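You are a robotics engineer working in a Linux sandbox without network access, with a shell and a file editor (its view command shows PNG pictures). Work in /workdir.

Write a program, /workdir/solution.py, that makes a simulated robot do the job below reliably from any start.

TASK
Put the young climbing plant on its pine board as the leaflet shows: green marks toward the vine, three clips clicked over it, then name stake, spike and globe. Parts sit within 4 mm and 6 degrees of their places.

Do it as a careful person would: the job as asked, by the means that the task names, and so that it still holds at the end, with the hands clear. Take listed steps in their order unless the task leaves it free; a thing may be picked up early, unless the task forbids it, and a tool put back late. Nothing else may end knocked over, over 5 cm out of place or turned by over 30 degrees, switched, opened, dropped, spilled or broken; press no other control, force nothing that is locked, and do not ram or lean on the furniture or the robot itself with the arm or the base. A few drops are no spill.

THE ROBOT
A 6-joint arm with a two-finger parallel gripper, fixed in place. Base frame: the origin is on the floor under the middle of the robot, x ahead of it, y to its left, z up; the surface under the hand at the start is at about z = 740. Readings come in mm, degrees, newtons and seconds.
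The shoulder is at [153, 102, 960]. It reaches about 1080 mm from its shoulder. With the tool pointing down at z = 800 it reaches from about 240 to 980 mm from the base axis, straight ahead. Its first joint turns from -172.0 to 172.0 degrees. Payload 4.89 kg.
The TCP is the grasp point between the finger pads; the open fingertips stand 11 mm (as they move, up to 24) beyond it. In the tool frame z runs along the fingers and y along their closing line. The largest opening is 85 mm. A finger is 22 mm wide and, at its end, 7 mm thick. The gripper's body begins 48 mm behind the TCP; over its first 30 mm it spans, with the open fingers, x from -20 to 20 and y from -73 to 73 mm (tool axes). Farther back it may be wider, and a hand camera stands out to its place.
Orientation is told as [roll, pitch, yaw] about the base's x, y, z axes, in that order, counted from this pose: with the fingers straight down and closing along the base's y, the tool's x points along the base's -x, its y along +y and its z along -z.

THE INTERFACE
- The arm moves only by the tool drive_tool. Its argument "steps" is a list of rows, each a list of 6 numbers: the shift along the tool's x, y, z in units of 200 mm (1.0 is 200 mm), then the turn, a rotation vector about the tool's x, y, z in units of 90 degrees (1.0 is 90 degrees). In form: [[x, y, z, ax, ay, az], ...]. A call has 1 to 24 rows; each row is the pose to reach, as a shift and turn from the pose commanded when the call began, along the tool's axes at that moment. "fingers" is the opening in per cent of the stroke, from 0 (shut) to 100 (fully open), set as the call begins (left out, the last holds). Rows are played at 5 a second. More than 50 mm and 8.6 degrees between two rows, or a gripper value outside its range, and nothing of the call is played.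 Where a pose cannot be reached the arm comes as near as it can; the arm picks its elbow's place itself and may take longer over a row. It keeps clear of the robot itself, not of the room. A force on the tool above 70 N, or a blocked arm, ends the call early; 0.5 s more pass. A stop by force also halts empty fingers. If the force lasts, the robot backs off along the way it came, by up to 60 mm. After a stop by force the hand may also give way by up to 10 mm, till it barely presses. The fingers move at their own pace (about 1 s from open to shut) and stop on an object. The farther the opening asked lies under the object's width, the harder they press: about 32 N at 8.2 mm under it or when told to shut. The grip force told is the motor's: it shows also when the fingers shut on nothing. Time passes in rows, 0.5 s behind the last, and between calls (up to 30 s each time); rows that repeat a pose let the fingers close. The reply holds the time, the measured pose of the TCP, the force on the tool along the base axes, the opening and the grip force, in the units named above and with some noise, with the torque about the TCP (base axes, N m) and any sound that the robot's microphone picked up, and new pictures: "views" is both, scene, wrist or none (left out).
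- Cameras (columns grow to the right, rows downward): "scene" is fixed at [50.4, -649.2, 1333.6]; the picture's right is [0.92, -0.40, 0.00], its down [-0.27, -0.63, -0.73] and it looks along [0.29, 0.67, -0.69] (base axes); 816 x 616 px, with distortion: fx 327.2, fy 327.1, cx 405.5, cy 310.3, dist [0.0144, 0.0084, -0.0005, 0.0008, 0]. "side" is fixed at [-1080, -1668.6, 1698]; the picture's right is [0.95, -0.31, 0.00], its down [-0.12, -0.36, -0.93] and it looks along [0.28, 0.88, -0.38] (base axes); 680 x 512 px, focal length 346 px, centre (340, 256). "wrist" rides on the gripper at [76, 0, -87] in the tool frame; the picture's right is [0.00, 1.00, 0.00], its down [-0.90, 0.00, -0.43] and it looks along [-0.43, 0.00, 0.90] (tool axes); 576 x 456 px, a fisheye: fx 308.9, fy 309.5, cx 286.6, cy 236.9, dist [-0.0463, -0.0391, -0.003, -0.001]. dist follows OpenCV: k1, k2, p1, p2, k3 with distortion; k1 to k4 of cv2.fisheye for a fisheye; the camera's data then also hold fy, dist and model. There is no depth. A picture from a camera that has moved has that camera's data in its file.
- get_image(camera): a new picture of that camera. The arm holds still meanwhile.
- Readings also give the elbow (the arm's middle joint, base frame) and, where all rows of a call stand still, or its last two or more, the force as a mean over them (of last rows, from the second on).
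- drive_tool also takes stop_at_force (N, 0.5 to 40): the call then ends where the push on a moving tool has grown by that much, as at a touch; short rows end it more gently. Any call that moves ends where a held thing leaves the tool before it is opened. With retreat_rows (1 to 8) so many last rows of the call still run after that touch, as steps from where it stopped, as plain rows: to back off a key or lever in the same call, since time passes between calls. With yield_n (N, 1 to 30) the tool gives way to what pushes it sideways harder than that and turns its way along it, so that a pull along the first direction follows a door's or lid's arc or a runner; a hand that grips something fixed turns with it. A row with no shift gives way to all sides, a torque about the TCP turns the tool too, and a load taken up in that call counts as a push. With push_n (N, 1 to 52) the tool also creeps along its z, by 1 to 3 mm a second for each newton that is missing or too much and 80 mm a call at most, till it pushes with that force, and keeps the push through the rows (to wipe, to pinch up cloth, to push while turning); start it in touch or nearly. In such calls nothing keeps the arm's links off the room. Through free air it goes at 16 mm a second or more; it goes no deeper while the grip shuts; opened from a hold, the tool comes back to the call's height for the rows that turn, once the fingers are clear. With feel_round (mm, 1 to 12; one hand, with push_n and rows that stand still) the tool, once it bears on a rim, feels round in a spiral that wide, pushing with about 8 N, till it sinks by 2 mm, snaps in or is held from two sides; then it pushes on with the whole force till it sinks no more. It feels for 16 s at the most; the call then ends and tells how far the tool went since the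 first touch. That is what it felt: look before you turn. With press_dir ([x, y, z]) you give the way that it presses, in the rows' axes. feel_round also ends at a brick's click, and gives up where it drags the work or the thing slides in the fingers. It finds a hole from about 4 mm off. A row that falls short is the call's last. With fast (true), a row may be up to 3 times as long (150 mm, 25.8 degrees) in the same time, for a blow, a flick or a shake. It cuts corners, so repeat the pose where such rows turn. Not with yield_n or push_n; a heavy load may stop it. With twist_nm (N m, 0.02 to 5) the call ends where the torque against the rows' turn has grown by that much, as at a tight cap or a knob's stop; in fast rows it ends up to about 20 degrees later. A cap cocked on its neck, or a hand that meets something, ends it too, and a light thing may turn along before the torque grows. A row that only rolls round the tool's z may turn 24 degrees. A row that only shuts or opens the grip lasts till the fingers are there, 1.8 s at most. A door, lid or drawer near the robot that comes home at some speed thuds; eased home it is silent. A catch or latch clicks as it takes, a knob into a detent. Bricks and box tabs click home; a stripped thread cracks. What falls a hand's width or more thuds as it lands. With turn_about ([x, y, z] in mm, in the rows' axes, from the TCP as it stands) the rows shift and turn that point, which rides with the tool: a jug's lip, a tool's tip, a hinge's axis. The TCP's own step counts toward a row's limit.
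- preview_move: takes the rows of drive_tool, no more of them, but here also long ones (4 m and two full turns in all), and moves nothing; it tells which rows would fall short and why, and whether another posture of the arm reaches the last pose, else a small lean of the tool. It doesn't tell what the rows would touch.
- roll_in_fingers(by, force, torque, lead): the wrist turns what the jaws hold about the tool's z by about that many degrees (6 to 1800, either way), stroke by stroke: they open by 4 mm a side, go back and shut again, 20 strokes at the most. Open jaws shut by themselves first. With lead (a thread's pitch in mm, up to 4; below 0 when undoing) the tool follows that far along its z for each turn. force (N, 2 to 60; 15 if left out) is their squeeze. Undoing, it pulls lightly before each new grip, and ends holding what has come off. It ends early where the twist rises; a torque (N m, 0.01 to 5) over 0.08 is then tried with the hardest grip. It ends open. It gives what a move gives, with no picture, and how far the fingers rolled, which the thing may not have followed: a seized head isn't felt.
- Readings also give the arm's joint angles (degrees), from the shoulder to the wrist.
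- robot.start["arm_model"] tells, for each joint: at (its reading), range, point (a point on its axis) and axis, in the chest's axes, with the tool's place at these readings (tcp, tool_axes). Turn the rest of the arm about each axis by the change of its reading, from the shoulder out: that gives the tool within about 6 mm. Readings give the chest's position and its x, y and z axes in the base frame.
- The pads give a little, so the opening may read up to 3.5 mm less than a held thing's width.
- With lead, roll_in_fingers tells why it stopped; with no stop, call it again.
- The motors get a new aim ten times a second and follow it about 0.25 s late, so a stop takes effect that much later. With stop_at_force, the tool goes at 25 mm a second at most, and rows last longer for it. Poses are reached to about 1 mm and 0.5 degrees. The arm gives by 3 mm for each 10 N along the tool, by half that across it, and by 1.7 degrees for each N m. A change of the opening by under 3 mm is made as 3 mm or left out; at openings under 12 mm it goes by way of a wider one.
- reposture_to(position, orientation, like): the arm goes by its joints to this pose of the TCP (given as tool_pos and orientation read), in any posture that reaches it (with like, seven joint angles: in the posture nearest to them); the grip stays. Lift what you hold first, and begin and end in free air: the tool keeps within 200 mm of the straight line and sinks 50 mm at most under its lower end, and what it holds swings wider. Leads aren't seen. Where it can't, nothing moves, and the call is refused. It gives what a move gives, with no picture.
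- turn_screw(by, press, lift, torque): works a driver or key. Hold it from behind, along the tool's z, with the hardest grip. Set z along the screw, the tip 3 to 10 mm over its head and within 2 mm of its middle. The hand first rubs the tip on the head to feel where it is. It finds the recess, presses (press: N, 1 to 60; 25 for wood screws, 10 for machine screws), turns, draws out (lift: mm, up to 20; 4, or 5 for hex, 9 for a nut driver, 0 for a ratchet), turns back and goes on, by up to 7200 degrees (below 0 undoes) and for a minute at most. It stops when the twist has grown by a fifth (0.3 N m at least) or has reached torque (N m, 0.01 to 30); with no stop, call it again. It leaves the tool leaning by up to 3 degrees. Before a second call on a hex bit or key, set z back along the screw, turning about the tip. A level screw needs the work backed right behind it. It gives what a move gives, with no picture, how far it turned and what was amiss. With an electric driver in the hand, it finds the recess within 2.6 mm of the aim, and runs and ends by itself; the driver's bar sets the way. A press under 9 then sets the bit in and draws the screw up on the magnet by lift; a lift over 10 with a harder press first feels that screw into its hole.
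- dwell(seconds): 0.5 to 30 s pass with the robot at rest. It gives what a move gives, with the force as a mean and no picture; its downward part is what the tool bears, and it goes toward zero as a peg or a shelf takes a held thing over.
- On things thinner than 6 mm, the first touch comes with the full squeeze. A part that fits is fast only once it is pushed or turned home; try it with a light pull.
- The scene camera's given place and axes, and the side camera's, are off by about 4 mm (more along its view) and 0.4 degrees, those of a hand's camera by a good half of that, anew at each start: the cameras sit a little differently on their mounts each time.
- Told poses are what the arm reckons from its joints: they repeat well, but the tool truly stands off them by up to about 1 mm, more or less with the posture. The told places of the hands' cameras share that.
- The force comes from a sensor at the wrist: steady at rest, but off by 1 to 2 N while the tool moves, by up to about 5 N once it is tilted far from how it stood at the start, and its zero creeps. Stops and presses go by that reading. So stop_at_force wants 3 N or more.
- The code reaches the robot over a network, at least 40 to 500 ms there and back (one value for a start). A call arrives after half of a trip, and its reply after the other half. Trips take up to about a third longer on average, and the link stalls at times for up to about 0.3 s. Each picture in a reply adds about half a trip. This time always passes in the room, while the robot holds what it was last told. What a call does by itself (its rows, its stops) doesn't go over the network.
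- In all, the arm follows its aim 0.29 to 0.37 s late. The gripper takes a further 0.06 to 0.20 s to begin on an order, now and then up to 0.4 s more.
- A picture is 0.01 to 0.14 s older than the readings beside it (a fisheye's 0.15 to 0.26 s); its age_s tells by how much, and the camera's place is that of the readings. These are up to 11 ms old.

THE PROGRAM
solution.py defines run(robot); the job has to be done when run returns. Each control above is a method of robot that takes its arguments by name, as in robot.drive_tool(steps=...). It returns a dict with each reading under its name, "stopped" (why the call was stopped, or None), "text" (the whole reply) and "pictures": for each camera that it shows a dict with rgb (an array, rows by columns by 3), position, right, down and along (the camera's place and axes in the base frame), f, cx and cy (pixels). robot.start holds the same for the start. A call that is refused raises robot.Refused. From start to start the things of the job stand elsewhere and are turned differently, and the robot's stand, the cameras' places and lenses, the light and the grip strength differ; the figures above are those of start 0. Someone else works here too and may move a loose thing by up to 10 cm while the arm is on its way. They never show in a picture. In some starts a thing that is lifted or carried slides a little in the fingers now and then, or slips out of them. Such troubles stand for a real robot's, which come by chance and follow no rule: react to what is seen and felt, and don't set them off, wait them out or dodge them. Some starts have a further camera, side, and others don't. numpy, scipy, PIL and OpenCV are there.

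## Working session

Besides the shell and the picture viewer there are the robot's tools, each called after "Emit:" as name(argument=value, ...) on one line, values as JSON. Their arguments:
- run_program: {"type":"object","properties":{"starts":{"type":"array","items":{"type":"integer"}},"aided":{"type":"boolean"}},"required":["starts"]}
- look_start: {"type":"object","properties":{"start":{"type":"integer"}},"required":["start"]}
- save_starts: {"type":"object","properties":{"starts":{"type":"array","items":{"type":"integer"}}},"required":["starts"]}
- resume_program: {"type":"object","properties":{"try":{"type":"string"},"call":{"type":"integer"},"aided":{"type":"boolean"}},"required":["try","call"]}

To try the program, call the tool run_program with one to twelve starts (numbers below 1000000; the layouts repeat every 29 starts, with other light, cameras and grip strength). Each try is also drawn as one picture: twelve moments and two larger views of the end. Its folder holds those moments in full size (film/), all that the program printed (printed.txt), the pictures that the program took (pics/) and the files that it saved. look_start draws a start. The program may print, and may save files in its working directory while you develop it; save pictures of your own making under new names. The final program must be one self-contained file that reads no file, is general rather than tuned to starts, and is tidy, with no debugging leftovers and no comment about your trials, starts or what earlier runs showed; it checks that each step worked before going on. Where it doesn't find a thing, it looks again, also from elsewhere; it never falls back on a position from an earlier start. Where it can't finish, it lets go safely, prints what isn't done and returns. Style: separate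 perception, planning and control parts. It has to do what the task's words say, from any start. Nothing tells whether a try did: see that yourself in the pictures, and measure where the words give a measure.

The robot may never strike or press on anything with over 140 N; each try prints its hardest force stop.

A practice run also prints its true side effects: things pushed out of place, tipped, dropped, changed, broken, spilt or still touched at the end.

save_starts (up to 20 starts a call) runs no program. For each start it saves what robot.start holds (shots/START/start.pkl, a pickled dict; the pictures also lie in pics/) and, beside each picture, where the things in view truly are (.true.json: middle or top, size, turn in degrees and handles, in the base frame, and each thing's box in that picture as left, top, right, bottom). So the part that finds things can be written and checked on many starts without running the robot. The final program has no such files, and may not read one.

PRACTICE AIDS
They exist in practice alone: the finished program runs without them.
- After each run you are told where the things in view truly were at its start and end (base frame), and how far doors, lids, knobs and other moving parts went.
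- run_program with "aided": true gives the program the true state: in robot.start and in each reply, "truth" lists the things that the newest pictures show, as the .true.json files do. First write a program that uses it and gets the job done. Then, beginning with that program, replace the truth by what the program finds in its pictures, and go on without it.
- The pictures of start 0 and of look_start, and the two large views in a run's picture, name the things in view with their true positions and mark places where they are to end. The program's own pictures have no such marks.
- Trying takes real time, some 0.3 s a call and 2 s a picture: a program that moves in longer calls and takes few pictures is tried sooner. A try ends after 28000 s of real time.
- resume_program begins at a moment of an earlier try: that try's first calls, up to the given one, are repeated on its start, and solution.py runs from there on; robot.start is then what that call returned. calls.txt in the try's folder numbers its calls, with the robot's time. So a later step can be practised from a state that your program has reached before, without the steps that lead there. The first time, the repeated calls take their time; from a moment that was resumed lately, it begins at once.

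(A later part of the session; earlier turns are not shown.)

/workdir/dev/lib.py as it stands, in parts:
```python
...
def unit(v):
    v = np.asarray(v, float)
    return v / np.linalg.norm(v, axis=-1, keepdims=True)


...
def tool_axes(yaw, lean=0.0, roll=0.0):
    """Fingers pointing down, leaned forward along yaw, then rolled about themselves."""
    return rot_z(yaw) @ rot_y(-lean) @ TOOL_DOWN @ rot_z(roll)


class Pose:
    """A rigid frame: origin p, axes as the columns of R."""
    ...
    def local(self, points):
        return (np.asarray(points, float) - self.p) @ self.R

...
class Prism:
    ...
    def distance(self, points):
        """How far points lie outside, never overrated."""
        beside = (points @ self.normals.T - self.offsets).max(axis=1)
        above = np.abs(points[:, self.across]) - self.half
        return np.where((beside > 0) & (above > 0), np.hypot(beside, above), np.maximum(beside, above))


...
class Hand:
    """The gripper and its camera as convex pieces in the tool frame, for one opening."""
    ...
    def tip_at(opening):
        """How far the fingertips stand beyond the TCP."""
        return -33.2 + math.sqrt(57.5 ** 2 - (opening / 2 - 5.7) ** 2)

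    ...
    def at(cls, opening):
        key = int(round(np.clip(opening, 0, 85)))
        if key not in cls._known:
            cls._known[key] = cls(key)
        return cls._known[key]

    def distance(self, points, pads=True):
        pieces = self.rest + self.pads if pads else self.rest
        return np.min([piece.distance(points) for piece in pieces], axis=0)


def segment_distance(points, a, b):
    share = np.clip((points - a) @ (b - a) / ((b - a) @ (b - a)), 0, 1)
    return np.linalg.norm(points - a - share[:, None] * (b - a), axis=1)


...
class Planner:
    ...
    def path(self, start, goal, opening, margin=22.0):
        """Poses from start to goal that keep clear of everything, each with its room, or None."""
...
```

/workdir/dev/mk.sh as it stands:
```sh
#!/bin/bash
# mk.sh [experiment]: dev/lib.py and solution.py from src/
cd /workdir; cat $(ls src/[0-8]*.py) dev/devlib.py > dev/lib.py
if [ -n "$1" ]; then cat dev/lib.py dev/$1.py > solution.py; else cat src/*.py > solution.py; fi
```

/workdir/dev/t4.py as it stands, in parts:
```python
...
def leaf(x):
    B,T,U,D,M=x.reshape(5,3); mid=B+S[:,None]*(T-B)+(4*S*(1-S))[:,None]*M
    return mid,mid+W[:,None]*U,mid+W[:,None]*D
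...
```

View /workdir/v/a.png

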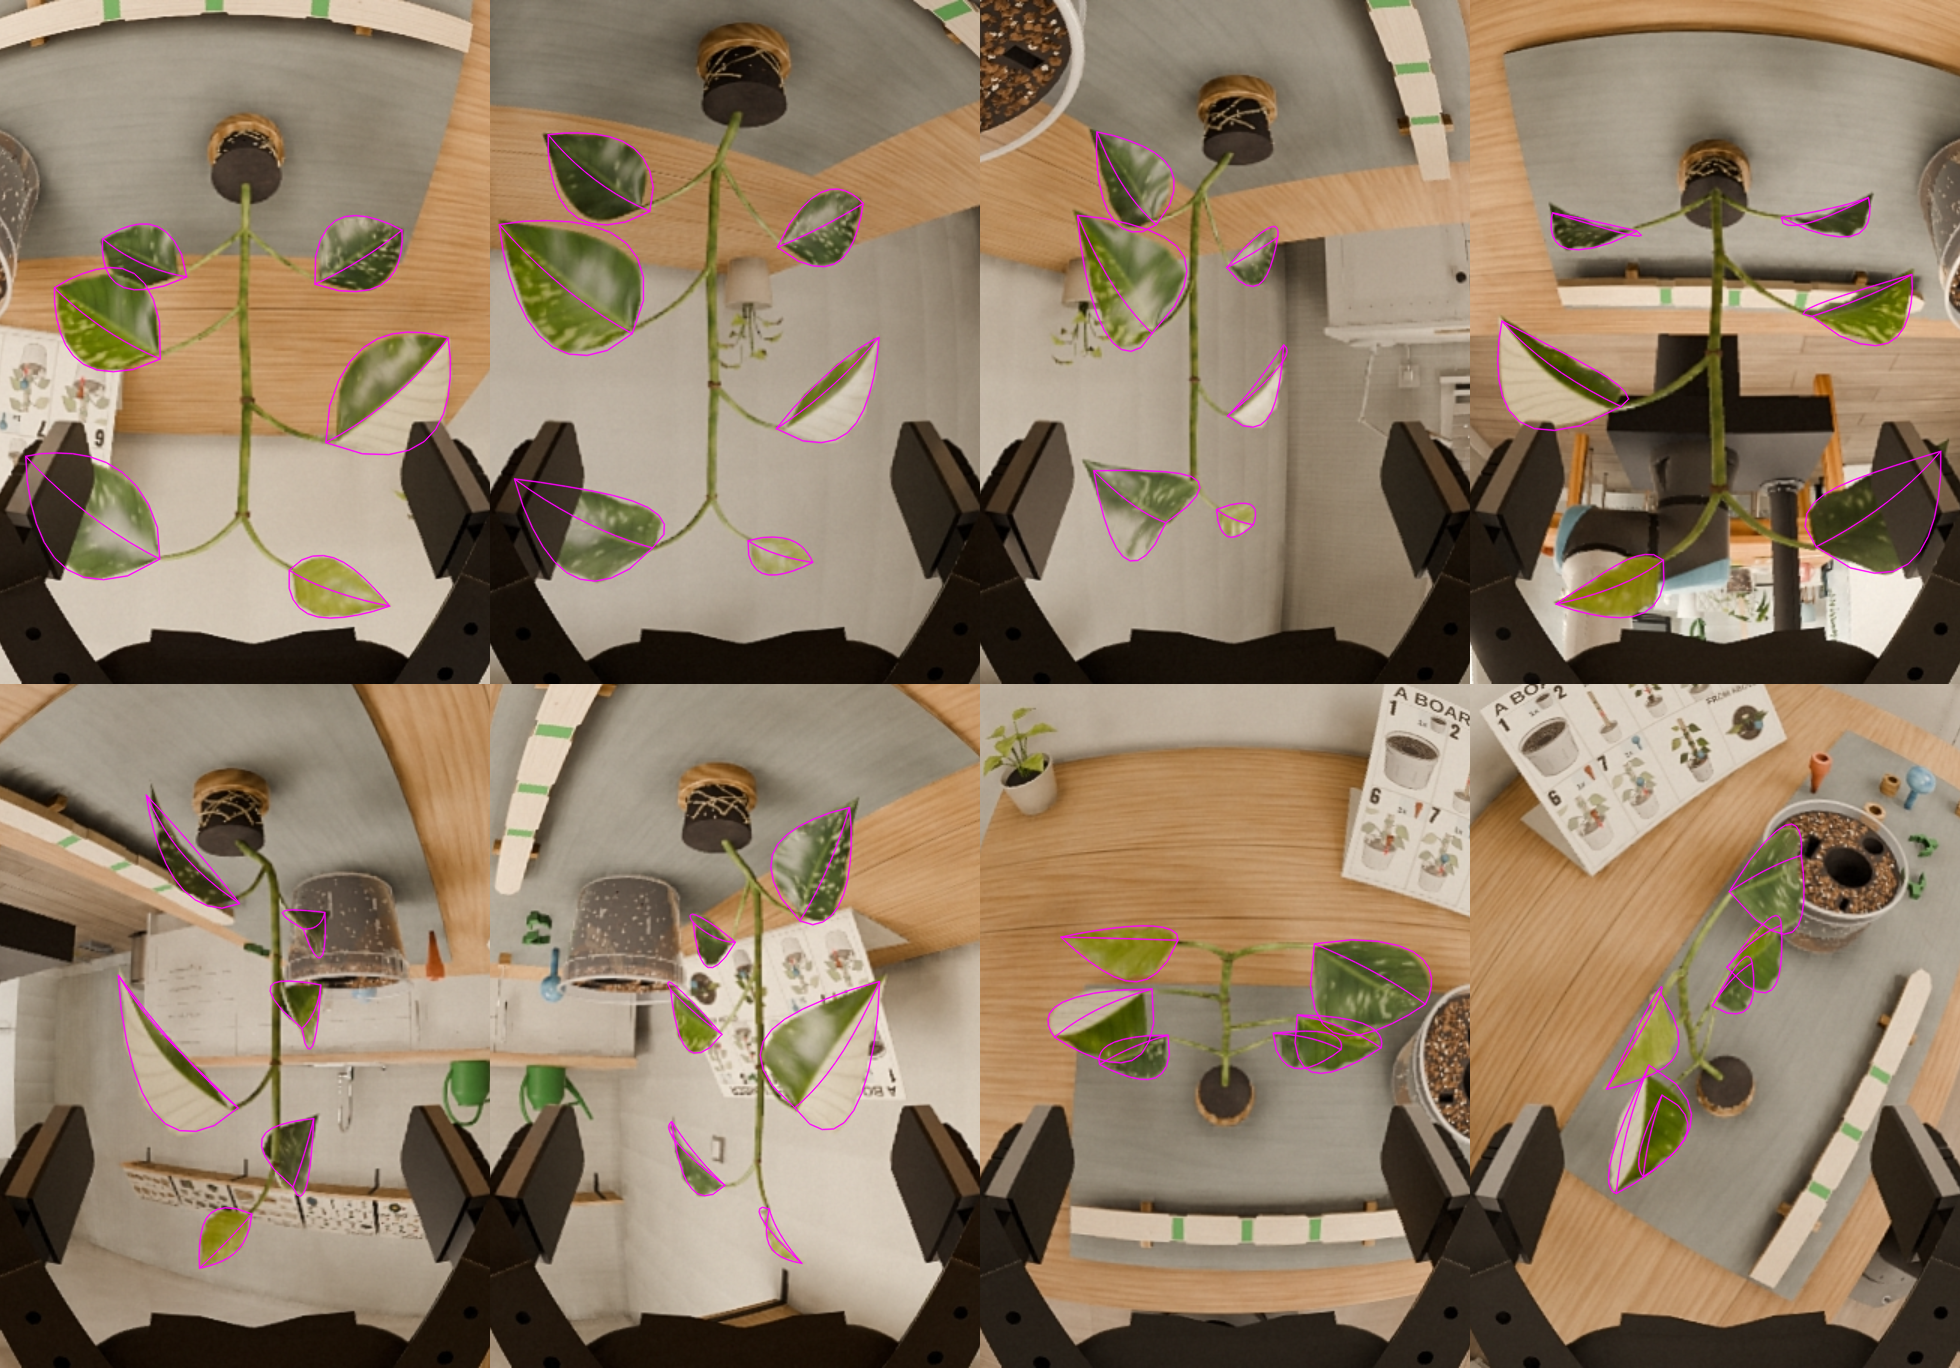

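```bash
cd /workdir; cat > src/20_parts.py <<'E'


# ======================================================================================
# The kit: shapes of its parts, and where each belongs
# ======================================================================================
# Pot: origin under its middle, x from the round hole toward the board's slot.
# Board: origin at its tip, z toward its top, green marks on the -x face.
# Plant: origin under the root plug, the vine on the +x side.
# Clip: origin in its middle, the tab on the -x side, the arms toward +x.
# Stake, spike, globe: origin at the tip, z up; the stake's plate faces -x.

POT_RIM, POT_RADIUS, SOIL = 125.0, 77.0, 108.5
NOTCHES = (145.0, 215.0, 285.0)
BOARD_IN_POT = Pose((30, 0, 30))
PLANT_IN_POT = Pose((-16, 0, 62))
CLIP_HOME = -13.0

VINE = [(10, 0, 50), (24.5, 0, 70), (35, 0, 84), (36.3, 0, 104), (36.3, 0, 200), (36, 0, 285)]
STALKS = [[(30, 0, 80), (31, 10, 91), (33, 22, 104), (34, 34, 114), (36, 48, 125)],
          [(36, 0, 218), (36, 10, 226), (35, 21, 235), (33, 32, 240), (33, 44, 244)],
          [(36, 0, 285), (34, 6, 297), (32, 13, 305), (31, 21, 312)],
          [(30, 0, 80), (31, -10, 91), (32, -20, 101), (36, -30, 109), (41, -41, 116)],
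          [(36, 0, 148), (35, -10, 158), (34, -21, 170), (33, -32, 179), (34, -49, 190)],
          [(36, 0, 285), (35, -8, 291), (34, -18, 299), (33, -27, 304), (32, -40, 308)]]
# Each leaf: base, tip, reach of its upper half, reach of its lower half, bow of its midrib.
LEAVES = [[(36, 48, 127), (19, 120, 78), (-3, 16, 22), (-25.5, -14, -17), (2, 0, 3)],
          [(33, 44, 244), (19, 127, 181), (-6, 20, 25), (-31.5, -16, -17.5), (2, 0, 6)],
          [(30.5, 21.5, 312.5), (22, 67.5, 335), (-1, -6.5, 13.5), (-15, 3.5, -11.5), (0, -4.5, 0)],
          [(41, -40, 117.5), (36, -109, 79), (-2, -14.5, 22.5), (-25, 7, -15), (2, -1, 5)],
          [(34.5, -49.5, 191), (23, -128, 140), (-6, -13, 26), (-31, 15, -22), (2.5, 0, 5)],
          [(32, -40, 308), (20, -117, 260), (-2, -14.5, 26.5), (-28, 15.5, -18), (0, 0, 4.5)]]


def spaced(corners, step):
    """Points along a polyline, at most `step` apart."""
    corners = np.asarray(corners, float)
    runs = [np.linspace(a, b, max(1, math.ceil(np.linalg.norm(b - a) / step)), endpoint=False)
            for a, b in zip(corners, corners[1:])]
    return np.vstack(runs + [corners[-1:]])


def box_points(low, high, step):
    axes = [np.linspace(a, b, math.ceil((b - a) / step) + 1) for a, b in zip(low, high)]
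    return np.stack(np.meshgrid(*axes), axis=-1).reshape(-1, 3)


def ring_points(radius, z, count, centre=(0, 0)):
    turn = np.linspace(0, 2 * np.pi, count, endpoint=False)
    return np.column_stack([centre[0] + radius * np.cos(turn), centre[1] + radius * np.sin(turn), np.full(count, float(z))])


def leaf_lines(leaf, count=11):
    """The midrib and the two edges of a leaf."""
    base, tip, upper, lower, bow = np.array(leaf, float)
    s = np.linspace(0, 1, count)[:, None]
    width = np.abs(np.sin(np.pi * s ** 0.8)) ** 0.9
    midrib = base + s * (tip - base) + 4 * s * (1 - s) * bow
    return midrib, midrib + width * upper, midrib + width * lower


def leaf_points(leaf):
    midrib, upper, lower = leaf_lines(leaf, 19)
    return np.vstack([spaced(rib, 6.0) for rib in zip(upper, midrib, lower)])
E
dev/mk.sh; cat > dev/pinch.py <<'E'
import sys; sys.path.insert(0,'dev')
from lib import *
leaves=PLANT_IN_POT(np.vstack([leaf_points(l) for l in LEAVES])); stalks=PLANT_IN_POT(np.vstack([spaced(s,3) for s in STALKS])); vine=PLANT_IN_POT(spaced(VINE,3))
plantP=np.vstack([leaves,stalks,vine]); plantR=np.r_[np.zeros(len(leaves)),np.full(len(stalks),2.),np.full(len(vine),3.2)]
pot=np.vstack([ring_points(76,124,90),ring_points(76,110,60),ring_points(70,80,40),ring_points(50,108,40),ring_points(25,108,20),ring_points(60,30,30)])
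def clip_pts(h,x):
    tab=box_points((-21,-6,-7),(-7,6,7),1); 
    body=np.vstack([box_points((-7,-13,-7),(-3.5,13,7),2)]+[box_points((-3.5,a,-7),(21,b,7),1.7) for a,b in ((13.3,16.6),(-16.6,-13.3))])
    o=np.array([30+x,0,30+h]); return tab+o,body+o
def boardpts(h):
    z=np.arange(-60,60.1,1.); out=[]
    for zz in z:
        w=13 if abs(zz)<8.75 else 15
        out.append(spaced([(24,-w,0),(36,-w,0),(36,w,0),(24,w,0),(24,-w,0)],1.5)+[0,0,30+h+zz])
    return np.vstack(out)
boardall=np.vstack([spaced([(x,y,110),(x,y,430)],4) for x in (24,36) for y in (-15,0,15)])
class Case:
    def __init__(s,k):
        s.h=NOTCHES[k]; s.tab,s.body=clip_pts(s.h,-14.3); s.tab=s.tab[s.tab[:,0]<s.tab[:,0].min()+3.1]; _,s.home=clip_pts(s.h,-13); s.board=boardpts(s.h); s.board=s.board[s.board[:,0]>35]
        s.end=np.array([30-14.3-21,0,30+s.h]); s.others=np.vstack([np.vstack(clip_pts(h,-13))[::7] for h in NOTCHES if h!=s.h])
    def contact(s,R,tx,tz,shrink=0):
        # footprint: |x|<11, z in tip-38..tip ; tab end centre at (tx, tip-tz)
        def foot(P,grow=0):
            q=(P-s.end)@R+[tx,0,-tz]; return q,(abs(q[:,0])<11+grow)&(q[:,2]<grow)&(q[:,2]>-38-grow)
        sg=np.sign(R[0,1])
        q,m=foot(s.tab,-shrink)
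        if not m.any(): return None
        y=sg*q[m,1]; a=s.tab[m][y<y.min()+0.15].mean(0); ya=y.min()
        q,m=foot(s.board,-shrink)
        if not m.any(): return None
        y=sg*q[m,1]; b=s.board[m][y>y.max()-0.15]; yb=y.max(); d=b-a; b=b[np.argmin(d[:,1]**2+d[:,2]**2)]
        q,m=foot(s.home,2.0)
        if m.any() and ((sg*q[m,1]).max()>yb-0.7 or (sg*q[m,1]).min()<ya+1): return None
        return a,b,ya,yb,sg
    def evaluate(s,x,full=False,extra=8):
        az,lean,roll,tx,tz=x; R=tool_axes(az,lean,roll)
        c=s.contact(R,tx,tz)
        if c is None or s.contact(R,tx,tz,2.5) is None: return -99
        a,b,ya,yb,sg=c; w=yb-ya
        if w>75: return -99
        d=b-a; ang=np.degrees(np.arctan2(np.hypot(d[1],d[2]),d[0])); fr=np.degrees(np.arccos(abs(unit(d)@R[:,1]))); at=a+d*(30-a[0])/d[0]-[30,0,30+s.h]
        P=Pose(s.end-R@[tx,-sg*(ya+yb)/2,Hand.tip_at(w)-tz],R)
        cl=99
        for ww in (w-1,w+extra):
            H=Hand.at(ww); q=P.local(plantP); cl=min(cl,(H.distance(q)-plantR).min(),H.distance(P.local(pot)).min()-3,H.distance(P.local(boardall),False).min()+2,H.distance(P.local(s.others)).min())
        cl=min(cl,min(P(H.corners)[:,2].min(),(P((0,0,-242))[2]-50))-10,(segment_distance(plantP,P((0,0,-150)),P((0,0,-280)))).min()-42,(segment_distance(pot,P((0,0,-150)),P((0,0,-280)))).min()-42)
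        pen=max(0,ang-LIM[0])+max(0,fr-LIM[1])+max(0,abs(at[1])-LIM[2])+max(0,abs(at[2])-LIM[3])
        if full: return dict(cl=round(cl,1),w=round(w,1),ang=round(ang),fr=round(fr),at=at[1:].round(1),a=(a-s.end).round(1),b=(b-[36,0,30+s.h]).round(1),P=P)
        return cl-pen
LIM=[12,25,7,7]
if __name__=='__main__':
    if len(sys.argv)>2: LIM[:]=map(float,sys.argv[2].split(','))
    rng=np.random.default_rng(1)
    for k in map(int,sys.argv[1].split(',')):
        C=Case(k)
        for side in (90,-90):
            for flip in (0,180):
                X=[np.array([side+rng.uniform(-35,35),rng.uniform(35,115),flip+rng.uniform(-35,35),rng.uniform(-14,14),rng.uniform(-3,20)]) for _ in range(1200)]
                X.sort(key=lambda x:-C.evaluate(x)); res=[]
                for x in X[:3]:
                    b=C.evaluate(x)
                    for it in range(350):
                        y=x+rng.normal(size=5)*[4,4,5,2,2]*(1 if it<150 else 0.4); v=C.evaluate(y)
                        if v>b: x,b=y,v
                    res.append((b,x))
                b,x=max(res,key=lambda r:r[0]); r=C.evaluate(x,True)
                if r!=-99: r.pop('P')
                print('clip',k+1,'from','right' if side>0 else 'left','cam','down' if flip==0 else 'up',round(b,1),x.round(1).tolist(),r,flush=True)
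E
(python3 dev/pinch.py 0 > /tmp/p0.txt; python3 dev/pinch.py 2 > /tmp/p2.txt) & time python3 dev/pinch.py 1 > /tmp/p1.txt; wait; cat /tmp/p[012].txt
```

```text
clip 1 from right cam down -13.5 [101.3, 66.6, -0.2, -13.2, -2.1] {'cl': np.float64(-11.5), 'w': np.float64(42.5), 'ang': 14, 'fr': 3, 'at': array([ 2.8, -3.1]), 'a': array([ 0. , -6. , -3.5]), 'b': array([ 0. ,  4.3, -3. ])}
clip 1 from right cam up -13.7 [101.8, 64.3, 182.4, 14.0, -1.3] {'cl': np.float64(-11.5), 'w': np.float64(42.6), 'ang': 14, 'fr': 3, 'at': array([ 2.8, -3.8]), 'a': array([ 0. , -6. , -2.5]), 'b': array([ 0. ,  4.3, -4. ])}
clip 1 from left cam down -7.4 [-103.5, 54.3, -2.8, -9.7, -4.5] {'cl': np.float64(-5.4), 'w': np.float64(42.7), 'ang': 14, 'fr': 3, 'at': array([-2.8,  3.1]), 'a': array([0. , 6. , 3.5]), 'b': array([ 0. , -4.3,  3. ])}
clip 1 from left cam up -3.6 [-102.9, 68.8, 174.9, -11.8, -5.8] {'cl': np.float64(-1.4), 'w': np.float64(42.7), 'ang': 14, 'fr': 4, 'at': array([-2.8,  5.2]), 'a': array([0. , 6. , 6.5]), 'b': array([ 0. , -4.3,  5. ])}
clip 2 from right cam down -5.9 [106.7, 49.2, 6.8, -14.9, -0.3] {'cl': np.float64(-1.5), 'w': np.float64(43.1), 'ang': 16, 'fr': 4, 'at': array([ 2.8, -6.1]), 'a': array([ 0. , -6. , -0.5]), 'b': array([ 0. ,  4.3, -7. ])}
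clip 2 from right cam up -7.3 [101.1, 59.8, 180.5, 9.4, -3.8] {'cl': np.float64(-5.2), 'w': np.float64(42.5), 'ang': 14, 'fr': 3, 'at': array([2.8, 1.9]), 'a': array([ 0. , -6. ,  1.5]), 'b': array([0. , 4.3, 2. ])}
clip 2 from left cam down 0.5 [-103.7, 98.4, 2.7, -10.9, -4.8] {'cl': np.float64(3.3), 'w': np.float64(42.9), 'ang': 15, 'fr': 2, 'at': array([-2.8, -2.5]), 'a': array([ 0. ,  6. , -5.5]), 'b': array([ 0. , -4.3, -2. ])}
clip 2 from left cam up 1.8 [-109.2, 106.7, 183.8, -10.0, -3.8] {'cl': np.float64(9.7), 'w': np.float64(44.1), 'ang': 20, 'fr': 2, 'at': array([-6.5,  1.6]), 'a': array([ 0.,  6., -1.]), 'b': array([ 0. , -8.7,  2. ])}
clip 3 from right cam down 4.0 [104.8, 103.8, -2.0, 5.8, -4.8] {'cl': np.float64(7.9), 'w': np.float64(43.1), 'ang': 16, 'fr': 2, 'at': array([ 4.1, -4. ]), 'a': array([ 0., -6., -4.]), 'b': array([ 0. ,  5.8, -4. ])}
clip 3 from right cam up 2.9 [102.0, 96.4, 176.9, 12.1, -4.7] {'cl': np.float64(4.7), 'w': np.float64(42.6), 'ang': 14, 'fr': 4, 'at': array([ 1.6, -1.7]), 'a': array([ 0., -6., -6.]), 'b': array([ 0. ,  2.9, -1. ])}
clip 3 from left cam down 6.9 [-105.5, 56.1, -4.4, -5.7, -6.2] {'cl': np.float64(10.5), 'w': np.float64(43.0), 'ang': 16, 'fr': 3, 'at': array([-2.8,  1.7]), 'a': array([0., 6., 6.]), 'b': array([ 0. , -4.3,  1. ])}
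clip 3 from left cam up -8.6 [-101.6, 76.9, 181.9, 12.9, -3.0] {'cl': np.float64(-6.4), 'w': np.float64(42.8), 'ang': 14, 'fr': 2, 'at': array([-2.8, -4.1]), 'a': array([ 0.,  6., -5.]), 'b': array([ 0. , -4.3, -4. ])}
real	1m36.007s
user	1m34.873s
sys	0m0.084s
```

```bash
cd /workdir; ls; ls src dev runs
```

```text
dev
pics
runs
shots
solution.py
src
start0
v
dev:
base.py
cal1.py
cam0.py
carve.py
carved.npz
devlib.py
e1.py
e10.py
e11.py
e2.py
e3.py
e4.py
e5.py
e6.py
e7.py
e8.py
e9.py
fake.py
lib.py
ls.py
ls2.py
m.py
meas.py
meas2.py
meas3.py
mk.sh
mount0.npy
pairs.pkl
pinch.py
t1.py
t2.py
t3.py
t4.py

runs:
003_start0
004_start0
005_start0
006_start0
007_start0
008_start0
009_start0
010_start0
011_start0
012_start0
013_start0
014_start0
015_start0
016_start0
017_start0

src:
10_geometry.py
20_parts.py
40_arm.py
45_world.py
60_control.py
```

```bash
cd /workdir; cat src/10_geometry.py src/20_parts.py
```

```text
import math

import cv2
import numpy as np
from scipy.optimize import least_squares
from scipy.spatial import cKDTree
from scipy.spatial.transform import Rotation

# ======================================================================================
# Geometry (millimetres and degrees throughout)
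# ======================================================================================

X, Y, Z = np.eye(3)
TOOL_DOWN = np.diag([-1.0, 1.0, -1.0])


def unit(v):
    v = np.asarray(v, float)
    return v / np.linalg.norm(v, axis=-1, keepdims=True)


def wrap(angle):
    return (angle + 180.0) % 360.0 - 180.0


def heading(yaw):
    return np.array([math.cos(math.radians(yaw)), math.sin(math.radians(yaw)), 0.0])


def bearing(v):
    return math.degrees(math.atan2(v[1], v[0]))


def flat(v):
    return float(math.hypot(v[0], v[1]))


def rot_x(angle):
    c, s = math.cos(math.radians(angle)), math.sin(math.radians(angle))
    return np.array([[1, 0, 0], [0, c, -s], [0, s, c]])


def rot_y(angle):
    c, s = math.cos(math.radians(angle)), math.sin(math.radians(angle))
    return np.array([[c, 0, s], [0, 1, 0], [-s, 0, c]])


def rot_z(angle):
    c, s = math.cos(math.radians(angle)), math.sin(math.radians(angle))
    return np.array([[c, -s, 0], [s, c, 0], [0, 0, 1]])


def rot_vec(vector):
    return cv2.Rodrigues(np.radians(np.asarray(vector, float)))[0]


def vec_of(rotation):
    return Rotation.from_matrix(rotation).as_rotvec(degrees=True)


def tool_axes(yaw, lean=0.0, roll=0.0):
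    """Fingers pointing down, leaned forward along yaw, then rolled about themselves."""
    return rot_z(yaw) @ rot_y(-lean) @ TOOL_DOWN @ rot_z(roll)


class Pose:
    """A rigid frame: origin p, axes as the columns of R."""

    def __init__(self, p=(0, 0, 0), R=None):
        self.p = np.array(p, float)
        self.R = np.eye(3) if R is None else np.array(R, float)

    @staticmethod
    def upright(x, y, z, yaw=0.0):
        return Pose((x, y, z), rot_z(yaw))

    def __matmul__(self, other):
        return Pose(self.p + self.R @ other.p, self.R @ other.R)

    def __call__(self, points):
        return np.asarray(points, float) @ self.R.T + self.p

    def local(self, points):
        return (np.asarray(points, float) - self.p) @ self.R

    def inverse(self):
        return Pose(-self.R.T @ self.p, self.R.T)

    def shifted(self, by):
        return Pose(self.p + by, self.R)

    def nudged(self, six):
        """Shifted along and turned about the frame's own axes."""
        return self @ Pose(six[:3], rot_vec(six[3:]))

    def toward(self, other, share):
        turn = vec_of(self.R.T @ other.R)
        return Pose(self.p + share * (other.p - self.p), self.R @ rot_vec(share * turn))

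    def gap_to(self, other):
        cosine = (np.trace(self.R.T @ other.R) - 1) / 2
        return float(np.linalg.norm(other.p - self.p)), math.degrees(math.acos(np.clip(cosine, -1, 1)))

    @property
    def yaw(self):
        return bearing(self.R[:, 0])

    @property
    def tilt(self):
        return math.degrees(math.acos(np.clip(self.R[2, 2], -1, 1)))


# ======================================================================================
# The kit: shapes of its parts, and where each belongs
# ======================================================================================
# Pot: origin under its middle, x from the round hole toward the board's slot.
# Board: origin at its tip, z toward its top, green marks on the -x face.
# Plant: origin under the root plug, the vine on the +x side.
# Clip: origin in its middle, the tab on the -x side, the arms toward +x.
# Stake, spike, globe: origin at the tip, z up; the stake's plate faces -x.

POT_RIM, POT_RADIUS, SOIL = 125.0, 77.0, 108.5
NOTCHES = (145.0, 215.0, 285.0)
BOARD_IN_POT = Pose((30, 0, 30))
PLANT_IN_POT = Pose((-16, 0, 62))
CLIP_HOME = -13.0

VINE = [(10, 0, 50), (24.5, 0, 70), (35, 0, 84), (36.3, 0, 104), (36.3, 0, 200), (36, 0, 285)]
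STALKS = [[(30, 0, 80), (31, 10, 91), (33, 22, 104), (34, 34, 114), (36, 48, 125)],
          [(36, 0, 218), (36, 10, 226), (35, 21, 235), (33, 32, 240), (33, 44, 244)],
          [(36, 0, 285), (34, 6, 297), (32, 13, 305), (31, 21, 312)],
          [(30, 0, 80), (31, -10, 91), (32, -20, 101), (36, -30, 109), (41, -41, 116)],
          [(36, 0, 148), (35, -10, 158), (34, -21, 170), (33, -32, 179), (34, -49, 190)],
          [(36, 0, 285), (35, -8, 291), (34, -18, 299), (33, -27, 304), (32, -40, 308)]]
# Each leaf: base, tip, reach of its upper half, reach of its lower half, bow of its midrib.
LEAVES = [[(36, 48, 127), (19, 120, 78), (-3, 16, 22), (-25.5, -14, -17), (2, 0, 3)],
          [(33, 44, 244), (19, 127, 181), (-6, 20, 25), (-31.5, -16, -17.5), (2, 0, 6)],
          [(30.5, 21.5, 312.5), (22, 67.5, 335), (-1, -6.5, 13.5), (-15, 3.5, -11.5), (0, -4.5, 0)],
          [(41, -40, 117.5), (36, -109, 79), (-2, -14.5, 22.5), (-25, 7, -15), (2, -1, 5)],
          [(34.5, -49.5, 191), (23, -128, 140), (-6, -13, 26), (-31, 15, -22), (2.5, 0, 5)],
          [(32, -40, 308), (20, -117, 260), (-2, -14.5, 26.5), (-28, 15.5, -18), (0, 0, 4.5)]]


def spaced(corners, step):
    """Points along a polyline, at most `step` apart."""
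    corners = np.asarray(corners, float)
    runs = [np.linspace(a, b, max(1, math.ceil(np.linalg.norm(b - a) / step)), endpoint=False)
            for a, b in zip(corners, corners[1:])]
    return np.vstack(runs + [corners[-1:]])


def box_points(low, high, step):
    axes = [np.linspace(a, b, math.ceil((b - a) / step) + 1) for a, b in zip(low, high)]
    return np.stack(np.meshgrid(*axes), axis=-1).reshape(-1, 3)


def ring_points(radius, z, count, centre=(0, 0)):
    turn = np.linspace(0, 2 * np.pi, count, endpoint=False)
    return np.column_stack([centre[0] + radius * np.cos(turn), centre[1] + radius * np.sin(turn), np.full(count, float(z))])


def leaf_lines(leaf, count=11):
    """The midrib and the two edges of a leaf."""
    base, tip, upper, lower, bow = np.array(leaf, float)
    s = np.linspace(0, 1, count)[:, None]
    width = np.abs(np.sin(np.pi * s ** 0.8)) ** 0.9
    midrib = base + s * (tip - base) + 4 * s * (1 - s) * bow
    return midrib, midrib + width * upper, midrib + width * lower


def leaf_points(leaf):
    midrib, upper, lower = leaf_lines(leaf, 19)
    return np.vstack([spaced(rib, 6.0) for rib in zip(upper, midrib, lower)])
```

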